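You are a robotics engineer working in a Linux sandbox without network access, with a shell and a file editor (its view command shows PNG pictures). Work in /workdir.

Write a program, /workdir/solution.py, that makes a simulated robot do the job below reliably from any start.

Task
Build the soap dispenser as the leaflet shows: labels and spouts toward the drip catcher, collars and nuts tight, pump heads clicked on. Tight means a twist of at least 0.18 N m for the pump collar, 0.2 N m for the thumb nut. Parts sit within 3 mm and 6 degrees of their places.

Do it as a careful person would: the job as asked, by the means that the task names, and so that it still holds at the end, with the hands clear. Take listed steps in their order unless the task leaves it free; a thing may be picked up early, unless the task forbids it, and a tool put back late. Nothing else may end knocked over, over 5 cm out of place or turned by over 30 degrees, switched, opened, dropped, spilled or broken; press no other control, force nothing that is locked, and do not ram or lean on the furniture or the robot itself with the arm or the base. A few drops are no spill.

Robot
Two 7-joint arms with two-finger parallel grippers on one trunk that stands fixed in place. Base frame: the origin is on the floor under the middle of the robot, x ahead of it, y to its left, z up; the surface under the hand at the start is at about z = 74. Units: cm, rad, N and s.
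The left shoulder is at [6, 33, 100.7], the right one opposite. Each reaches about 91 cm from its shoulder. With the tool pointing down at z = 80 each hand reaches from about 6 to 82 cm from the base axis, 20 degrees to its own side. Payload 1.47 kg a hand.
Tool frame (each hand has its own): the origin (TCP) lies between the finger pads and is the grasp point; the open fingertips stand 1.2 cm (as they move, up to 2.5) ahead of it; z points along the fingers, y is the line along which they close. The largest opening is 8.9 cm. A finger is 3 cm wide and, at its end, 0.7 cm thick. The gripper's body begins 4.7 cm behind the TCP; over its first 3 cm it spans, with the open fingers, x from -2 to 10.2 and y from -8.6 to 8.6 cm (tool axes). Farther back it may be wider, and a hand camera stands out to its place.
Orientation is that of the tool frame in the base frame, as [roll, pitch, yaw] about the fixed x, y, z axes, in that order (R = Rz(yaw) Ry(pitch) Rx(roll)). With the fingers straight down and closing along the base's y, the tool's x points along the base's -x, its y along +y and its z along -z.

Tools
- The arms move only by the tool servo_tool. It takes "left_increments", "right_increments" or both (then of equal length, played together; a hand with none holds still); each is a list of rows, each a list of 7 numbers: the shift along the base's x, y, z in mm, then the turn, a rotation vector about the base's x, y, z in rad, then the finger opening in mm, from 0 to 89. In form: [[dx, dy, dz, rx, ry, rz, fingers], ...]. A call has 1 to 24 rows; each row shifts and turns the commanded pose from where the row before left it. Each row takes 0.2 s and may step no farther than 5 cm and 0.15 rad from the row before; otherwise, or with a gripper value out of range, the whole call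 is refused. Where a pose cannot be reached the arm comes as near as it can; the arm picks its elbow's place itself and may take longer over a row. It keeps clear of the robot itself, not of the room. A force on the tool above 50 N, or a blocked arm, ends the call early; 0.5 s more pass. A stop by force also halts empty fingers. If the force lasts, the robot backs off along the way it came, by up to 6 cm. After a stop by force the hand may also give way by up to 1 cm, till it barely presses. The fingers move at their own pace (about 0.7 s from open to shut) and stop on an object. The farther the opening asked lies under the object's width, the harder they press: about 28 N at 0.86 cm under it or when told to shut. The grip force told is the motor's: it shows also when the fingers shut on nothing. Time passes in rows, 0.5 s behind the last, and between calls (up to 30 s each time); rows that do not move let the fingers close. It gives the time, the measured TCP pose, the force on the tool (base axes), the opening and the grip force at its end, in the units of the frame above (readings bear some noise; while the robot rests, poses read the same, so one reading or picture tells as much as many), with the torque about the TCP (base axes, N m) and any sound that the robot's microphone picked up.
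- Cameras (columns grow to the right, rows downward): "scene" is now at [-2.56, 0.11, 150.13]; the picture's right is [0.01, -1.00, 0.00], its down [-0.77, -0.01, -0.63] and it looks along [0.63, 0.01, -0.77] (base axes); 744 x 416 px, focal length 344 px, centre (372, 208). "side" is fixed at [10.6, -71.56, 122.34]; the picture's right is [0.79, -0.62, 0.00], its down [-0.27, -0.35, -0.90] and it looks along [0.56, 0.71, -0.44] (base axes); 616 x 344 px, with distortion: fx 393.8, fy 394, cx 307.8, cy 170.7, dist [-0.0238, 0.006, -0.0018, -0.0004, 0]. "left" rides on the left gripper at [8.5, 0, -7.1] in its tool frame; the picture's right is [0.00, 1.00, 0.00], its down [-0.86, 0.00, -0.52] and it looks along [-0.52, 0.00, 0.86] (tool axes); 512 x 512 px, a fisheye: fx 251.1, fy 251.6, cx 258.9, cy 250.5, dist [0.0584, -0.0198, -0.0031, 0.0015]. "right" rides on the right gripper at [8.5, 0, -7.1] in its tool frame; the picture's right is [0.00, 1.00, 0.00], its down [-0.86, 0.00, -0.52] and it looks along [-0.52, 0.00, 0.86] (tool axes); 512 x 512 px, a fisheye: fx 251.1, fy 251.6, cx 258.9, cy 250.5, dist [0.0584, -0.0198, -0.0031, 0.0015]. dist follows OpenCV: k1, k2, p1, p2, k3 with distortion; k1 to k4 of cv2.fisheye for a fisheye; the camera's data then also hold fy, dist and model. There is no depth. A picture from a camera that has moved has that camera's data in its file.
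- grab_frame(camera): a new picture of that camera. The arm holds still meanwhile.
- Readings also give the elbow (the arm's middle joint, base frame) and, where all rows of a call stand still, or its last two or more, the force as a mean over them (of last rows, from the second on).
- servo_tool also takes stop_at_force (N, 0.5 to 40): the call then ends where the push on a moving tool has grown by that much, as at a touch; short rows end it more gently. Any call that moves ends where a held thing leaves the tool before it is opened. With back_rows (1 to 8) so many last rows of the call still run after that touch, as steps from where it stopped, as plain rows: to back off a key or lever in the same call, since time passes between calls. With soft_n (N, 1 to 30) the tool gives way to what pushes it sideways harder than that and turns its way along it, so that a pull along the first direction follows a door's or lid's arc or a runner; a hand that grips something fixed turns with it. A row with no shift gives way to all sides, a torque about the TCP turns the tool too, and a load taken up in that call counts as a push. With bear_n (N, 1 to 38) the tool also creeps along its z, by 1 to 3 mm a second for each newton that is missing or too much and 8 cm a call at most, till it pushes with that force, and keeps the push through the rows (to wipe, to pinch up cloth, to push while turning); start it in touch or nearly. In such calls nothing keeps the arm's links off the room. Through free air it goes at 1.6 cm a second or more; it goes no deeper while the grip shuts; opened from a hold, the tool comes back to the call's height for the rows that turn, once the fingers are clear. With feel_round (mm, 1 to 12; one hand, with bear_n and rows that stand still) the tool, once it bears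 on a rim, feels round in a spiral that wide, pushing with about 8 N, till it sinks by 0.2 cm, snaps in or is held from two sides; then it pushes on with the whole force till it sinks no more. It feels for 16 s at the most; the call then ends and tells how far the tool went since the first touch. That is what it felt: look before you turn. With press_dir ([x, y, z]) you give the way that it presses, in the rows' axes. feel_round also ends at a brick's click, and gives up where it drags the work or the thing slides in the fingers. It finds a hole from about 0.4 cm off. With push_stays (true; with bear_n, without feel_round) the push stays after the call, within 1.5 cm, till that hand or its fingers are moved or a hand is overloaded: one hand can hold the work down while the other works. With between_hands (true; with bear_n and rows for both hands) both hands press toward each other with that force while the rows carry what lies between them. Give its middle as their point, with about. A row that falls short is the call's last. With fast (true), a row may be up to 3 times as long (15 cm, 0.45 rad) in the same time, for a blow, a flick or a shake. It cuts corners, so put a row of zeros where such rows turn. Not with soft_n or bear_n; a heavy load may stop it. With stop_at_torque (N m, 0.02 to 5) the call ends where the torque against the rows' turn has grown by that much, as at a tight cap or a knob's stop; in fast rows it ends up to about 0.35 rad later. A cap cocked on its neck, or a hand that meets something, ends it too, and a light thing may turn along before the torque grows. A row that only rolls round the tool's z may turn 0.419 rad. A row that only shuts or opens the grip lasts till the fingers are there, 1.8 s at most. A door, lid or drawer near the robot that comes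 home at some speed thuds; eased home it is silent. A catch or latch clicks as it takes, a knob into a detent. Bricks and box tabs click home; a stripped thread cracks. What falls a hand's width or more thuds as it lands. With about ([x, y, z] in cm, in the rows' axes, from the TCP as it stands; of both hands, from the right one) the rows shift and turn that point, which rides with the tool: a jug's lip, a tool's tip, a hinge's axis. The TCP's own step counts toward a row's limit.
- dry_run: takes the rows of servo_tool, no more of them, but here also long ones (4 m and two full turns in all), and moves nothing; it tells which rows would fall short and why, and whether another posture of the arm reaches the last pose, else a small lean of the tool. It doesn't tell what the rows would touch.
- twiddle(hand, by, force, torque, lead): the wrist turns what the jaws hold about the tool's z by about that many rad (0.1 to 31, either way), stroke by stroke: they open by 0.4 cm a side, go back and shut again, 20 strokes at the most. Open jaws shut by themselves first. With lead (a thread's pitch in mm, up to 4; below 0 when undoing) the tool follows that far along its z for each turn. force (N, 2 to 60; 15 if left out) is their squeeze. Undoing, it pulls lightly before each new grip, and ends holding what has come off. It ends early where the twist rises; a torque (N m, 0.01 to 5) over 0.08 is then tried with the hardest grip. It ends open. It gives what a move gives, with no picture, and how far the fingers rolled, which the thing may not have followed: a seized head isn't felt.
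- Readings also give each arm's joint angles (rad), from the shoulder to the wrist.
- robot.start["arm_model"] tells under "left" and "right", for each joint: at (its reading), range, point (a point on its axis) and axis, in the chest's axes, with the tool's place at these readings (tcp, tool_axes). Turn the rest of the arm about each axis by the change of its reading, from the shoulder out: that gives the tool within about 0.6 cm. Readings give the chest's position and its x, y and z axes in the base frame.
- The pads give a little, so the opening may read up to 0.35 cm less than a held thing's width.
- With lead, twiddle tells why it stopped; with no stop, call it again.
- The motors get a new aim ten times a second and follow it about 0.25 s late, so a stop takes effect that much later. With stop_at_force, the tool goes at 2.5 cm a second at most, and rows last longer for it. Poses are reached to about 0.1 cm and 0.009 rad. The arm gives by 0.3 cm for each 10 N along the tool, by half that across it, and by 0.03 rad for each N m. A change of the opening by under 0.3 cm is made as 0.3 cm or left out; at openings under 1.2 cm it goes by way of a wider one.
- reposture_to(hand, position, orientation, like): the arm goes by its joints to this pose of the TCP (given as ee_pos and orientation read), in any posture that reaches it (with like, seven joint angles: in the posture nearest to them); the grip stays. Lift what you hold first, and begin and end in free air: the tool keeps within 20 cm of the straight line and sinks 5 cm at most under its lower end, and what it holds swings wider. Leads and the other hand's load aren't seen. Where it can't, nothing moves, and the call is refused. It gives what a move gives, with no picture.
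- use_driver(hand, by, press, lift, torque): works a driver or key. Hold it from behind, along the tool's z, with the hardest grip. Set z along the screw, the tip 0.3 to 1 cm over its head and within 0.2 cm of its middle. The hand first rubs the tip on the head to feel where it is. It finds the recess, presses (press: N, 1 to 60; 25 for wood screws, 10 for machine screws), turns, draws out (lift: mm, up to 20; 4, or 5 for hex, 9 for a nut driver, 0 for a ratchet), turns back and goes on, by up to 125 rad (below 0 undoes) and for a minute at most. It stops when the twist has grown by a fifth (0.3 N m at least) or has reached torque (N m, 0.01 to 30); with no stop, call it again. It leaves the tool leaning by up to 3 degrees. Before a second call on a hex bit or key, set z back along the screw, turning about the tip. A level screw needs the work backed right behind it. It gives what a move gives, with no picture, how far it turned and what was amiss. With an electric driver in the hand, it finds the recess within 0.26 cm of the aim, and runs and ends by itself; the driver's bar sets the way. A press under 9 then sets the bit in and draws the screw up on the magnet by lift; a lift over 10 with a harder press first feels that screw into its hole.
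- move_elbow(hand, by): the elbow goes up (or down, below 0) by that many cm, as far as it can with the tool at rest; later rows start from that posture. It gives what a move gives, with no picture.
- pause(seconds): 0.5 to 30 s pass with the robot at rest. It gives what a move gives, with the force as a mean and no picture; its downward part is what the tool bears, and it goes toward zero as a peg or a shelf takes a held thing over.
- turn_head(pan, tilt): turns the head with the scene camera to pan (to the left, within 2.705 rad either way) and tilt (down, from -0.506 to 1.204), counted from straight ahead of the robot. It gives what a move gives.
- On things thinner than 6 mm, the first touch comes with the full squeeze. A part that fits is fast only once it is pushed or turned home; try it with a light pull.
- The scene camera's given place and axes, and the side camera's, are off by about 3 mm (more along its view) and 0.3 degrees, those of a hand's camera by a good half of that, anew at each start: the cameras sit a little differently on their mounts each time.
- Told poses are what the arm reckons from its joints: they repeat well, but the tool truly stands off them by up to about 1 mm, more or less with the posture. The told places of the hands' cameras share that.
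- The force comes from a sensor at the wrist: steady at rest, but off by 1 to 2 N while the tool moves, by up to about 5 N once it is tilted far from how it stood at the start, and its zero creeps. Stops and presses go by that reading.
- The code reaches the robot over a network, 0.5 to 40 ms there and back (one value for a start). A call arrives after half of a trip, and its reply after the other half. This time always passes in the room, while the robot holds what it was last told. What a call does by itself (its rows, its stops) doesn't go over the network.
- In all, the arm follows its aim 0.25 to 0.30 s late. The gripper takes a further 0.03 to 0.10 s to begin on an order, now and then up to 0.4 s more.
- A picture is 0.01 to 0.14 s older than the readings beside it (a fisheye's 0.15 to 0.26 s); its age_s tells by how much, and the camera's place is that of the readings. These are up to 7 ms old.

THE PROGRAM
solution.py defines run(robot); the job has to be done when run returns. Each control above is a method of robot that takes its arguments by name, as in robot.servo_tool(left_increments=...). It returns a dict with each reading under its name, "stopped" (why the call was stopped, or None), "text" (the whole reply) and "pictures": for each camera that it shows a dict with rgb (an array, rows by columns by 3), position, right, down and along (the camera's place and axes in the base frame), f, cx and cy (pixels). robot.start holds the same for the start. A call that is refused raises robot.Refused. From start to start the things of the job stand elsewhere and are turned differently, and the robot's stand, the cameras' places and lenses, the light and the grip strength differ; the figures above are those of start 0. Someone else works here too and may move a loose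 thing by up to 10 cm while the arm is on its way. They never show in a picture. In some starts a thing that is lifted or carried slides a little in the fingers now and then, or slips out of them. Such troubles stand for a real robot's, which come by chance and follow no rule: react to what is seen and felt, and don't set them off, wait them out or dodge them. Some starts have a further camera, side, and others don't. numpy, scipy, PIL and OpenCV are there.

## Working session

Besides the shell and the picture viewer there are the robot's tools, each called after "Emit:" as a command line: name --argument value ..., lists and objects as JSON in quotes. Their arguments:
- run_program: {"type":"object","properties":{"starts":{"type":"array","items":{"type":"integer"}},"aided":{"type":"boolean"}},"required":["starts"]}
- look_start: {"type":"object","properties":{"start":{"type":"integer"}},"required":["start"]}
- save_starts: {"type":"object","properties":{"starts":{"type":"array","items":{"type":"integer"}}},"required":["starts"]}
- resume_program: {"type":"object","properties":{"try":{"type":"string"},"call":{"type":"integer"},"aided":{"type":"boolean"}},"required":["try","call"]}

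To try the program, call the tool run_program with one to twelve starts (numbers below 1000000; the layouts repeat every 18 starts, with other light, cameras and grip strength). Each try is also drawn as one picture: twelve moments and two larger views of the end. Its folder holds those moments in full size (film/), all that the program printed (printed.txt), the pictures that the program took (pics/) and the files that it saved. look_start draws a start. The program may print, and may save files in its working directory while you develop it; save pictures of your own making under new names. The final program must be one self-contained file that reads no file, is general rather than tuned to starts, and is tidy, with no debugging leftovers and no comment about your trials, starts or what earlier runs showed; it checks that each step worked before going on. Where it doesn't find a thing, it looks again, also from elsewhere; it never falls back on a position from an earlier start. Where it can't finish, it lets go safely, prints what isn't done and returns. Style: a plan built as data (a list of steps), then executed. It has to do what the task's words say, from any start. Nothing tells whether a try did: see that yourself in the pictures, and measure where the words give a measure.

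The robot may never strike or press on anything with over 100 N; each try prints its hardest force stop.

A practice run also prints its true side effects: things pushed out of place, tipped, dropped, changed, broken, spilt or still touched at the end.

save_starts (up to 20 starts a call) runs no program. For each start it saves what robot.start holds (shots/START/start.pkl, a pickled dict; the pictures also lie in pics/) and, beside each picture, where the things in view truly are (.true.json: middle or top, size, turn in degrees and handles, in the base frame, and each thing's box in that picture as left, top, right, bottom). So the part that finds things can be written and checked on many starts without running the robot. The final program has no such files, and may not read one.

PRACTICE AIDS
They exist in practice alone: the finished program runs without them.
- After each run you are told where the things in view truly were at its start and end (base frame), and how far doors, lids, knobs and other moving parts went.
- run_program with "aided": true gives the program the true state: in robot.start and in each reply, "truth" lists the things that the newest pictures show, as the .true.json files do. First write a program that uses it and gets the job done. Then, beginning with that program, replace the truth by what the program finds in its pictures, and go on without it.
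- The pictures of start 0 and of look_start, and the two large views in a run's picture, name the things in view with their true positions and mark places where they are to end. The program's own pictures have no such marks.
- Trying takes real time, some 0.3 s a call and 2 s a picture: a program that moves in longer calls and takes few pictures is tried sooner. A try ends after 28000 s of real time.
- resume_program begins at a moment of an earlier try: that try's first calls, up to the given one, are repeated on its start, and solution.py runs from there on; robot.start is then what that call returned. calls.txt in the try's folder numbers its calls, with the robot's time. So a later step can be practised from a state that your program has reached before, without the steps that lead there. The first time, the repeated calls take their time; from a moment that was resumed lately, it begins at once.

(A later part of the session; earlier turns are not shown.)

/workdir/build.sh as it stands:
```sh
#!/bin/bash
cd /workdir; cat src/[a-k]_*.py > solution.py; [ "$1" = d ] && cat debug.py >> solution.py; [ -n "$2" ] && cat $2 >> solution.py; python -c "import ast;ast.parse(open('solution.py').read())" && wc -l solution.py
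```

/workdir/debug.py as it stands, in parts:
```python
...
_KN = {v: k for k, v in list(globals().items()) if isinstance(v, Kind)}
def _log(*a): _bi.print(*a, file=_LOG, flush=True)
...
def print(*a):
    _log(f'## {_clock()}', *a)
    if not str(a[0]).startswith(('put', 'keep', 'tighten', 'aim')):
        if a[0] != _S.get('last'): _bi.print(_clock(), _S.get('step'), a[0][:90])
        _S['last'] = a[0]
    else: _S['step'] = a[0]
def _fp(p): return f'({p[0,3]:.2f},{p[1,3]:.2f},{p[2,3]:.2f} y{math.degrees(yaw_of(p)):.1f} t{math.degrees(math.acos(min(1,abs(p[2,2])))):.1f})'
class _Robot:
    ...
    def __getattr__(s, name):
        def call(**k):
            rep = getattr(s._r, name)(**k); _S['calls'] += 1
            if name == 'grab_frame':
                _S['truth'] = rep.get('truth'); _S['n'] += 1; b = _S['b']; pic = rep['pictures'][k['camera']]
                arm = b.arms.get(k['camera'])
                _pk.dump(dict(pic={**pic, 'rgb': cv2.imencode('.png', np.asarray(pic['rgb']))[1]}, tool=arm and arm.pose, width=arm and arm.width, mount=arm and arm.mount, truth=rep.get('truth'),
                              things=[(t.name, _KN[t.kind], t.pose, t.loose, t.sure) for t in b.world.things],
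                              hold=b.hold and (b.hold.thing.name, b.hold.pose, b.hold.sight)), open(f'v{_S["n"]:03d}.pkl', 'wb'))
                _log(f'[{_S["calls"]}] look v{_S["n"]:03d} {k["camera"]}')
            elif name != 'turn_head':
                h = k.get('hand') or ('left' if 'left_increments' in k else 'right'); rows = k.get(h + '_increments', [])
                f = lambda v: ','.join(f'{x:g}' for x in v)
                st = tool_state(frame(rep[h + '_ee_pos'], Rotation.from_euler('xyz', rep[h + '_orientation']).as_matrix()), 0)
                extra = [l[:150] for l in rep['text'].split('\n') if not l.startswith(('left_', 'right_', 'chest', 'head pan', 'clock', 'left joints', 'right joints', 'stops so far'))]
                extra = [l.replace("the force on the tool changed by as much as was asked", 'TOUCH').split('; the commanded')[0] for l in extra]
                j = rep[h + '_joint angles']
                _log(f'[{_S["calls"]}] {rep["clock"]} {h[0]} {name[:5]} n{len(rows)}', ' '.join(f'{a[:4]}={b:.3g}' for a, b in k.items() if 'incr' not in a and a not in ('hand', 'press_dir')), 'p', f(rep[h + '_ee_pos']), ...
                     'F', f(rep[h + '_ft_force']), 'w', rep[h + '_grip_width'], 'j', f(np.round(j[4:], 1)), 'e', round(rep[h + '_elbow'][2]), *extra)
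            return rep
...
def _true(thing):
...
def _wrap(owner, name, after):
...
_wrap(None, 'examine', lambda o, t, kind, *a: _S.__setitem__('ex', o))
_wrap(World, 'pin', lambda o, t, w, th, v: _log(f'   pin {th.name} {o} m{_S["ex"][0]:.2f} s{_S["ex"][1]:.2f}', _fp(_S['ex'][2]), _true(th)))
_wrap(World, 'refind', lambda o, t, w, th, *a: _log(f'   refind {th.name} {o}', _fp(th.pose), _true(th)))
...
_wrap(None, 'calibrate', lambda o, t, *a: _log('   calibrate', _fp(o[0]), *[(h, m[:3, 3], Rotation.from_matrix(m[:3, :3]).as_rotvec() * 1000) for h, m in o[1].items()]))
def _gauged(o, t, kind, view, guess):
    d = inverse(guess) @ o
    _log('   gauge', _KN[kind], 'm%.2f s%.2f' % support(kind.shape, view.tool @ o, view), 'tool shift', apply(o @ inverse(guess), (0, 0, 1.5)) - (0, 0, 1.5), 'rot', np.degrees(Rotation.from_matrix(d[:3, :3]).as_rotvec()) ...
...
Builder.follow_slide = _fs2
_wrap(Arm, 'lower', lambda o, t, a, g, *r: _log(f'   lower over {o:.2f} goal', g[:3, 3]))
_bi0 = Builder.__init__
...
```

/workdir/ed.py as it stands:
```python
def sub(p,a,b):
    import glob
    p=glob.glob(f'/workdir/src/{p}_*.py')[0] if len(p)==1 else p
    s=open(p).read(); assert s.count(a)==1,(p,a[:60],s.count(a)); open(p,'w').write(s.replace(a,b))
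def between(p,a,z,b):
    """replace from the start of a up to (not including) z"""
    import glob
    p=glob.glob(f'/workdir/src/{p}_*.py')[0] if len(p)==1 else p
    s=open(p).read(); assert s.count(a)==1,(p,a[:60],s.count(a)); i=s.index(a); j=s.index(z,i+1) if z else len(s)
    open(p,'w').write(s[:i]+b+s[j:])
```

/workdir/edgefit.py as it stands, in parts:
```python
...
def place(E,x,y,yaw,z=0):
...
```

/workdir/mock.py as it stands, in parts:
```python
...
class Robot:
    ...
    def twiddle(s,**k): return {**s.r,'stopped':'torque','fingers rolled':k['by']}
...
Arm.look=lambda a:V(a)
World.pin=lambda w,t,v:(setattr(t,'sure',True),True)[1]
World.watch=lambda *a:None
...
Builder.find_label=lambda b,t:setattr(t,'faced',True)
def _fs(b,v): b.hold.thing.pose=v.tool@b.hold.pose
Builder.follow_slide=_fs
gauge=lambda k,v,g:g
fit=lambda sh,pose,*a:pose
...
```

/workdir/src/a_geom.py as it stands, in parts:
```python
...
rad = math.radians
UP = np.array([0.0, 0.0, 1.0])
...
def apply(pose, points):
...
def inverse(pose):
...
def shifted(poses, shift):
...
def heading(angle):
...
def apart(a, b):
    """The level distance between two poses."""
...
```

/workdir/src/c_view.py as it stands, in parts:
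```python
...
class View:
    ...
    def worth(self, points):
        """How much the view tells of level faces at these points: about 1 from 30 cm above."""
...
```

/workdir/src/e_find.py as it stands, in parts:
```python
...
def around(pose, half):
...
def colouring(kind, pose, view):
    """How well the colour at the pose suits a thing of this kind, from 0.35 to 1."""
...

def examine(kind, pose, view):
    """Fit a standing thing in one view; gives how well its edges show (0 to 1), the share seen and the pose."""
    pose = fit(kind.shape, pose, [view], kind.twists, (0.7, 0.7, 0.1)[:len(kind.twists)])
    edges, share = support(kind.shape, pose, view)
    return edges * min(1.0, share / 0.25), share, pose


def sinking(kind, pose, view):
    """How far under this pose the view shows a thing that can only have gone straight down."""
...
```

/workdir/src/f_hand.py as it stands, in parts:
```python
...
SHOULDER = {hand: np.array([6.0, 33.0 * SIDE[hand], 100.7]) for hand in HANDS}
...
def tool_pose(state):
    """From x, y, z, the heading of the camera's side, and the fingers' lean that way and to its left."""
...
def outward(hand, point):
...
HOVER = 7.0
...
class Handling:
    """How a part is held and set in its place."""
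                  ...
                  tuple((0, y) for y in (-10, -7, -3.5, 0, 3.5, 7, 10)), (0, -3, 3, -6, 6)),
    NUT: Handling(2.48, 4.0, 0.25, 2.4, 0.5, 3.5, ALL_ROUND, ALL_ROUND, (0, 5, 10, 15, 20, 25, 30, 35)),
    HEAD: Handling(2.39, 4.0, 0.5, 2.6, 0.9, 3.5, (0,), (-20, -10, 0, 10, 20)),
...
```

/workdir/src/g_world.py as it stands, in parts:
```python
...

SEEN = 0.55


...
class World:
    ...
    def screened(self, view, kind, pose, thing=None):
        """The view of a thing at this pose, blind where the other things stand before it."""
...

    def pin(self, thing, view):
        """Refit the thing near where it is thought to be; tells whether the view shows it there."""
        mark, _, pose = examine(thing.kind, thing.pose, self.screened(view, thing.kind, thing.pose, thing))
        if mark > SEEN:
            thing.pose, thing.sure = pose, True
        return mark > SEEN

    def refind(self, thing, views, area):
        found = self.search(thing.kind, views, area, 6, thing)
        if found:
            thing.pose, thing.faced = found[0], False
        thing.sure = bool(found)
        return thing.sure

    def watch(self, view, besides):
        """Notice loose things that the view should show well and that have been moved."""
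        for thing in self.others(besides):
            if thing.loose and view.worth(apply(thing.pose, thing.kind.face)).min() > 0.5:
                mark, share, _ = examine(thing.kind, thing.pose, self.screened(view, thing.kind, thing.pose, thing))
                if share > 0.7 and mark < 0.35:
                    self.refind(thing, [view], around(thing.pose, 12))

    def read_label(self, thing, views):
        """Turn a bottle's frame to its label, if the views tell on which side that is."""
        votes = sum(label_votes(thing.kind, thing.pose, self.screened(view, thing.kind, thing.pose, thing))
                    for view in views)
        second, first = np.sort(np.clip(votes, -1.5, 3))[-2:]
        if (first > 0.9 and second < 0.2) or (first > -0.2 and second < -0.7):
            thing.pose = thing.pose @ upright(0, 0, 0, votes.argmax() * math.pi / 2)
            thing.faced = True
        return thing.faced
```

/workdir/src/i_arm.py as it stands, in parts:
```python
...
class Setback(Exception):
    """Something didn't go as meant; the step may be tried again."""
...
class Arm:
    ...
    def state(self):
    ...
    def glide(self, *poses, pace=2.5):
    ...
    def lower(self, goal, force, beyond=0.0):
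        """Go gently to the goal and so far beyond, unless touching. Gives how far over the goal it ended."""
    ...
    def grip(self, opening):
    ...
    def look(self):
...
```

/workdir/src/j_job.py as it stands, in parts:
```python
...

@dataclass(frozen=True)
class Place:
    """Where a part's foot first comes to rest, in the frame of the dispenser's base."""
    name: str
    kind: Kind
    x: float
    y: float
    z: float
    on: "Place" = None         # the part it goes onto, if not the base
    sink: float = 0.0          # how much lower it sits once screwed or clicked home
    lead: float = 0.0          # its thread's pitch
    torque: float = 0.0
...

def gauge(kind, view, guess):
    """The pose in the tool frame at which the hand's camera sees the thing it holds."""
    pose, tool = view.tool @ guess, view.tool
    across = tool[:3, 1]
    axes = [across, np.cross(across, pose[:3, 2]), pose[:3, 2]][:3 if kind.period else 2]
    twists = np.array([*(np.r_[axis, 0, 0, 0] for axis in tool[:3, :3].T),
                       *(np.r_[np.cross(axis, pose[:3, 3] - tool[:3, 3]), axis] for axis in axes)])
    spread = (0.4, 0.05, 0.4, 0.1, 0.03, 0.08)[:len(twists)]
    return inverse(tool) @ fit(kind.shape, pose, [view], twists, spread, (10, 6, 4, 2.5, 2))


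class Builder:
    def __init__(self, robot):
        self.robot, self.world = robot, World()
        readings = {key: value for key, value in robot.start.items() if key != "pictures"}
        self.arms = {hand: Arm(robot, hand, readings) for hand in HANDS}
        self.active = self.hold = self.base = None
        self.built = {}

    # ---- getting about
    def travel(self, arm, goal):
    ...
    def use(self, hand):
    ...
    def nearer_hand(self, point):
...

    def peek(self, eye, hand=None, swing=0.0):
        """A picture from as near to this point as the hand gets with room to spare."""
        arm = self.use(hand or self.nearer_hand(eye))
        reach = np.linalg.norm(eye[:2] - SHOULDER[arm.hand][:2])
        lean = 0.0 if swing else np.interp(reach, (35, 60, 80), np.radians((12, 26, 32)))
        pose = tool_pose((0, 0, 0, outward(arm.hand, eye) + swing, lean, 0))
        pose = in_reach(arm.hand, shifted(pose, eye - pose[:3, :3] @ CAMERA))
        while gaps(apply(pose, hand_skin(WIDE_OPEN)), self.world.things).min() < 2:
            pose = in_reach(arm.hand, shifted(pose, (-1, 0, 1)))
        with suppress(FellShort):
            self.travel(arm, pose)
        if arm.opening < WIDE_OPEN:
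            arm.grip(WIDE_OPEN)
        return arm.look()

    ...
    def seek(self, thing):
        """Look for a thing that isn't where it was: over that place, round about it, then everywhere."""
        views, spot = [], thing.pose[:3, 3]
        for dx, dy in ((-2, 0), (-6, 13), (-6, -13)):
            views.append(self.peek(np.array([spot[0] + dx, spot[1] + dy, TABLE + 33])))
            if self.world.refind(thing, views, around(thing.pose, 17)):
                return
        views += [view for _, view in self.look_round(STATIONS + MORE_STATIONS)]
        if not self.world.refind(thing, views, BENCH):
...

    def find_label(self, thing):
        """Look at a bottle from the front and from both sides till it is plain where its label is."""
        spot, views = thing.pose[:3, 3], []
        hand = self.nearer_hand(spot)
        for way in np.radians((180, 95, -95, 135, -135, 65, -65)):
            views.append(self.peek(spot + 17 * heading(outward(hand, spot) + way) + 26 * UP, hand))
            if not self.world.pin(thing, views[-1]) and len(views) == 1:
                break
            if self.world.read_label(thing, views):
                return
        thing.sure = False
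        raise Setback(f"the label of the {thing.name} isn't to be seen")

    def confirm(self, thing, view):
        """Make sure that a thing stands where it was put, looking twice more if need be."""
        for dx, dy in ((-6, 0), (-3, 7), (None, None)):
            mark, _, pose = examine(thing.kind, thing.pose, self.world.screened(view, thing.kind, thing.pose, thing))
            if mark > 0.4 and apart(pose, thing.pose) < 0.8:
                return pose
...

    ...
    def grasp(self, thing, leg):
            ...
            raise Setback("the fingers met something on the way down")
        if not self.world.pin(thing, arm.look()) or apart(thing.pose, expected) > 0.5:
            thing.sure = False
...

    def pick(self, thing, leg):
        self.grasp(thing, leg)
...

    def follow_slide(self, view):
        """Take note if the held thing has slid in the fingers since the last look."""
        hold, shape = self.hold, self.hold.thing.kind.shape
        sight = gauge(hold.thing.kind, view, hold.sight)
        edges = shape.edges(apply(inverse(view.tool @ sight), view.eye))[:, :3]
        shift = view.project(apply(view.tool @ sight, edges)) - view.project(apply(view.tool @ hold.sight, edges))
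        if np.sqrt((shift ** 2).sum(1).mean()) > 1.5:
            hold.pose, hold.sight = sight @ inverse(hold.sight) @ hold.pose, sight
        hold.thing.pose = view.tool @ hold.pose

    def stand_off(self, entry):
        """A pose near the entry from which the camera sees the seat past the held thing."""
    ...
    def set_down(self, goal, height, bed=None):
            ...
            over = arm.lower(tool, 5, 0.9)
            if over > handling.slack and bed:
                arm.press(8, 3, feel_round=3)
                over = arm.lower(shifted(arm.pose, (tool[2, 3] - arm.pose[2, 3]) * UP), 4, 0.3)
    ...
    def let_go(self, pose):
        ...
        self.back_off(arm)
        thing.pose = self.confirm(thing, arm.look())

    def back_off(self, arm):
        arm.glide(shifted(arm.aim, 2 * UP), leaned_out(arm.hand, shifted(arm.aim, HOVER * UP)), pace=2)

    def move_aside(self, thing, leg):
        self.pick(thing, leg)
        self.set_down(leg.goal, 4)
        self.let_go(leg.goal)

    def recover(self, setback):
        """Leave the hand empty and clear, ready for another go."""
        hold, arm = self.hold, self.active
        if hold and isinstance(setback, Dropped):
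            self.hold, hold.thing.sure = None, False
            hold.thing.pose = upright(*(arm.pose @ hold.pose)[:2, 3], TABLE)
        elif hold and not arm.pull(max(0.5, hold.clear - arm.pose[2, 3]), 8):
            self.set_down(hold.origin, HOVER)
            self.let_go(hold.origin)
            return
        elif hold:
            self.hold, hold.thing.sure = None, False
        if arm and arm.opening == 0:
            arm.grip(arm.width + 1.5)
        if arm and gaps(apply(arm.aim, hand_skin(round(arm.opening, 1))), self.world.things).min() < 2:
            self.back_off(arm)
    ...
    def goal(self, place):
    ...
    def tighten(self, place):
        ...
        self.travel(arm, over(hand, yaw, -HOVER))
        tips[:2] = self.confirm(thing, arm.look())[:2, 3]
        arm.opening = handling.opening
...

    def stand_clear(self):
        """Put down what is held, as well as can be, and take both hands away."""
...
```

```bash
cd /workdir; python - <<'E'
from ed import *
between('j','def gauge(kind, view, guess):','class Builder:','')
between('j','@dataclass\nclass Hold:','STOCK = ','''@dataclass
class Hold:
    """A thing in a hand."""
    arm: Arm
    thing: Thing
    pose: np.ndarray           # in the tool frame
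    origin: np.ndarray         # where it was picked up
    clear: float               # the height of the tool at which the thing is free to move sideways


''')
between('j','    def peek(self','        pose = tool_pose((0, 0, 0, outward','''    def peek(self, eye, hand=None, swing=0.0, target=None):
        """A picture from as near to this point as the hand gets with room to spare."""
        arm = self.use(hand or self.nearer_hand(eye))
        reach = np.linalg.norm(eye[:2] - SHOULDER[arm.hand][:2])
        lean = 0.0 if swing else np.interp(reach, (35, 60, 80), np.radians((12, 26, 32)))
        if target is not None:
            sight = target - eye
            lean = max(lean, math.atan2(sight @ heading(outward(arm.hand, eye)), -sight[2]) + rad(4))
''')
between('j','    def find_label(self','    def confirm(','''    def find_label(self, thing):
        """Look at a bottle from the front and from both sides till it is plain where its label is."""
        spot, views = thing.pose[:3, 3], []
        hand = self.nearer_hand(spot)
        for way in np.radians((180, 95, -95, 135, -135, 65, -65)):
            eye = spot + 17 * heading(outward(hand, spot) + way) + 26 * UP
            views.append(self.peek(eye, hand, target=spot + 5 * UP))
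            if self.world.missing(thing, views[-1]):
                break
            if self.world.read_label(thing, views):
                return
        thing.sure = False
        raise Setback(f"the label of the {thing.name} isn't to be seen")

''')
sub('j','''        for dx, dy in ((-6, 0), (-3, 7), (None, None)):
            mark, _, pose = examine(thing.kind, thing.pose, self.world.screened(view, thing.kind, thing.pose, thing))
            if mark > 0.4 and apart''','''        for dx, dy in ((-6, 0), (-3, 7), (None, None)):
            mark, _, pose = self.world.check(thing, view)
            if mark > STILL_THERE and apart''')
between('j','        if not self.world.pin(thing, arm.look()) or apart','    def pick(','''        if not self.world.pin(thing, arm.look(), 0.01) or apart(thing.pose, expected) > 0.5:
            thing.sure = False
            raise Setback("it has been moved")
        thing.sure = False
        arm.grip(0)
        if abs(arm.width - handling.width) > 0.25:
            raise Setback("the fingers didn't shut on it")
        if not self.world.pin(thing, arm.look(), 0.01) or apart(thing.pose, expected) > 0.8:
            thing.sure = False
            raise Setback("it doesn't sit right in the fingers")
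        self.hold = Hold(arm, thing, inverse(arm.pose) @ thing.pose, thing.pose, tool[2, 3] + HOVER)

''')
between('j','    def follow_slide(','    def stand_off(','''    def follow_slide(self, view):
        """Take note if the held thing has slid down in the fingers; gives by how much."""
        hold = self.hold
        slide = sinking(hold.thing.kind, view.tool @ hold.pose, view)
        slide *= slide > 0.25
        hold.thing.pose = shifted(view.tool @ hold.pose, -slide * UP)
        hold.pose = inverse(view.tool) @ hold.thing.pose
        return slide

''')
sub('j','''            if over > handling.slack and bed:
''','''            if handling.slack < over < handling.slack + 1.2:
                slide = self.follow_slide(arm.look())
                over, tool = over - slide, shifted(tool, slide * UP)
            if over > handling.slack and bed and not hold.thing.kind.period:
''')
between('g','    def pin(self','    def refind(','''    def check(self, thing, view, swing=0.1):
        return examine(thing.kind, thing.pose, self.screened(view, thing.kind, thing.pose, thing), swing)

    def pin(self, thing, view, swing=0.1):
        """Refit the thing near where it is thought to be; tells whether the view shows it there."""
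        mark, _, pose = self.check(thing, view, swing)
        if mark > STILL_THERE:
            thing.pose, thing.sure = pose, True
        return mark > STILL_THERE

    def missing(self, thing, view):
        """Whether the view should show the thing well and doesn't."""
        mark, share, _ = self.check(thing, view)
        return share > 0.7 and mark < 0.33

''')
between('g','            if thing.loose and view.worth','    def read_label','''            if thing.loose and view.worth(apply(thing.pose, thing.kind.face)).min() > 0.5 and self.missing(thing, view):
                self.refind(thing, [view], around(thing.pose, 12))

''')
sub('g','SEEN = 0.55\n','''SEEN = 0.55                # the share of its edges that must show for a thing to count as found
STILL_THERE = 0.38         # and for one that was found before
''')
sub('e','def examine(kind, pose, view):','def examine(kind, pose, view, swing=0.1):')
sub('e','(0.7, 0.7, 0.1)[','(0.7, 0.7, swing)[')
sub('f','NUT: Handling(2.48,','NUT: Handling(2.56,')
between('j','        tips[:2] = self.confirm(thing, arm.look())','    def stand_clear','''        thing.pose = self.confirm(thing, arm.look())
        tips[:2] = thing.pose[:2, 3]
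        arm.opening = handling.opening
        self.travel(arm, over(hand, yaw, -4))
        if arm.lower(over(hand, yaw, 0), 6) > 0.35:
            raise Setback("the fingers met something on the way down")
        needed, rolled = 2 * math.pi * place.sink / place.lead, 0.0
        spell = 4.2 if arm.aim[2, 2] > -math.cos(rad(1.2)) else 15
        while rolled < 2 * needed:
            more, why = arm.twiddle(by=spell, lead=10 * place.lead, torque=place.torque)
            rolled += more
            if why:
                break
            arm.glide(over(hand, arm.state[3], place.sink * min(1.0, rolled / needed)), pace=0.5)
        self.back_off(arm)
        view = arm.look()
        sunk = sinking(thing.kind, thing.pose, self.world.screened(view, thing.kind, thing.pose, thing))
        print(f"  rolled {rolled:.1f} sunk {sunk:.2f}")
        if "torque" not in why:
            raise Setback(f"the {place.name} doesn't come tight: {why or 'it turns freely'}")
        thing.pose = shifted(self.goal(place), -place.sink * UP)
        self.confirm(thing, view)
        return True

''')
s=open('debug.py').read()
s=s.replace("b.hold.pose, b.hold.sight)","b.hold.pose, None)")
s=s.replace("lambda o, t, w, th, v: _log(f'   pin","lambda o, t, w, th, *v: _log(f'   pin")
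a=s.index('def _gauged'); z=s.index("_wrap(Arm, 'lower'")
s=s[:a]+'''_wrap(None, 'sinking', lambda o, t, kind, *a: _log(f'   sinking {_KN[kind]} {o:.2f}'))
_wrap(Builder, 'follow_slide', lambda o, t, b, v: _log('   held', b.hold.thing.name, 'SLID' if o else '', _fp(b.hold.thing.pose), _true(b.hold.thing)))
'''+s[z:]
s=s.replace("('put', 'keep', 'tighten', 'aim')):","('put', 'keep', 'tighten', 'aim', '  rolled')):").replace("    else: _S['step'] = a[0]","    elif a[0][0] != ' ': _S['step'] = a[0]")
open('debug.py','w').write(s)
s=open('mock.py').read()
s=s.replace("World.pin=lambda w,t,v:","World.pin=lambda w,t,*v:").replace("gauge=lambda k,v,g:g","sinking=lambda *a:0").replace("b.hold.thing.pose=v.tool@b.hold.pose","b.hold.thing.pose=v.tool@b.hold.pose; return 0")
open('mock.py','w').write(s)
E
grep -n "find_label(thing)" -A3 src/j_job.py | tail -8; python mock.py 3 7 2>&1 | grep -v "J7\|rolled" | tail; time python t9.py 2>&1 | tail -20 | cut -c1-200
```

```text
315-        return parts
316-
317-    def make_room(self, thing, goal):
--
361:            self.find_label(thing)
362-            if abs(wrap(yaw_of(thing.pose) - yaw_of(goal))) > rad(45):
363-                raise Setback(f"the label of the {thing.name} faces the wrong way")
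364-        thing.pose = upright(*rest[:3, 3], yaw_of(thing.pose))
== start 3
   rows 1966 calls 208 cpu 5
== start 7
   rows 1940 calls 203 cpu 5
   drip catcher True ['0.13 0.1']
   pump tube True ['0.34', '0.11', '0.18']
   thumb nut True ['0.19', '0.20']
   pump head True ['0.18 0.6', '0.23 0.6', '0.22 -0.0']
   pump collar True ['0.03', '0.02', '0.17']
 time 27.9
start 17 True
 leaflet True [array([ 86.35 , -11.069])]
 base [69.905  0.02 ] 0.0015357962296550743 [array([ 0.014, -0.003,  0.058]), array([ 0.016, -0.   ,  0.066])]
 tray True
   shampoo True ['0.09 faced False 180']
   conditioner True ['0.13 faced False -90']
   body wash True ['0.20 faced True 0']
   lock bar True ['0.16 0.3']
   drip catcher True ['0.16 -0.2']
   pump tube True ['0.07', '0.19', '0.23']
   thumb nut True ['0.25', '0.26']
   pump head True ['0.16 0.0', '0.18 -0.6', '0.25 0.4']
   pump collar True ['0.19', '0.11', '0.14']
 time 27.7
real	6m57.932s
user	7m0.832s
sys	0m4.138s
```

```bash
cd /workdir; python - <<'E'
from ed import *
sub('j','''            if self.world.refind(thing, views, around(thing.pose, 17)):
''','''            mark, _, pose = self.world.check(thing, views[-1])
            if mark > SEEN and colouring(thing.kind, pose, views[-1]) > 0.8:
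                thing.pose, thing.sure = pose, True
            if thing.sure or self.world.refind(thing, views, around(thing.pose, 17)):
''')
E
echo "ATTEMPTS = 4" > short.py; ./build.sh d short.py
```

```text
1747 solution.py
```

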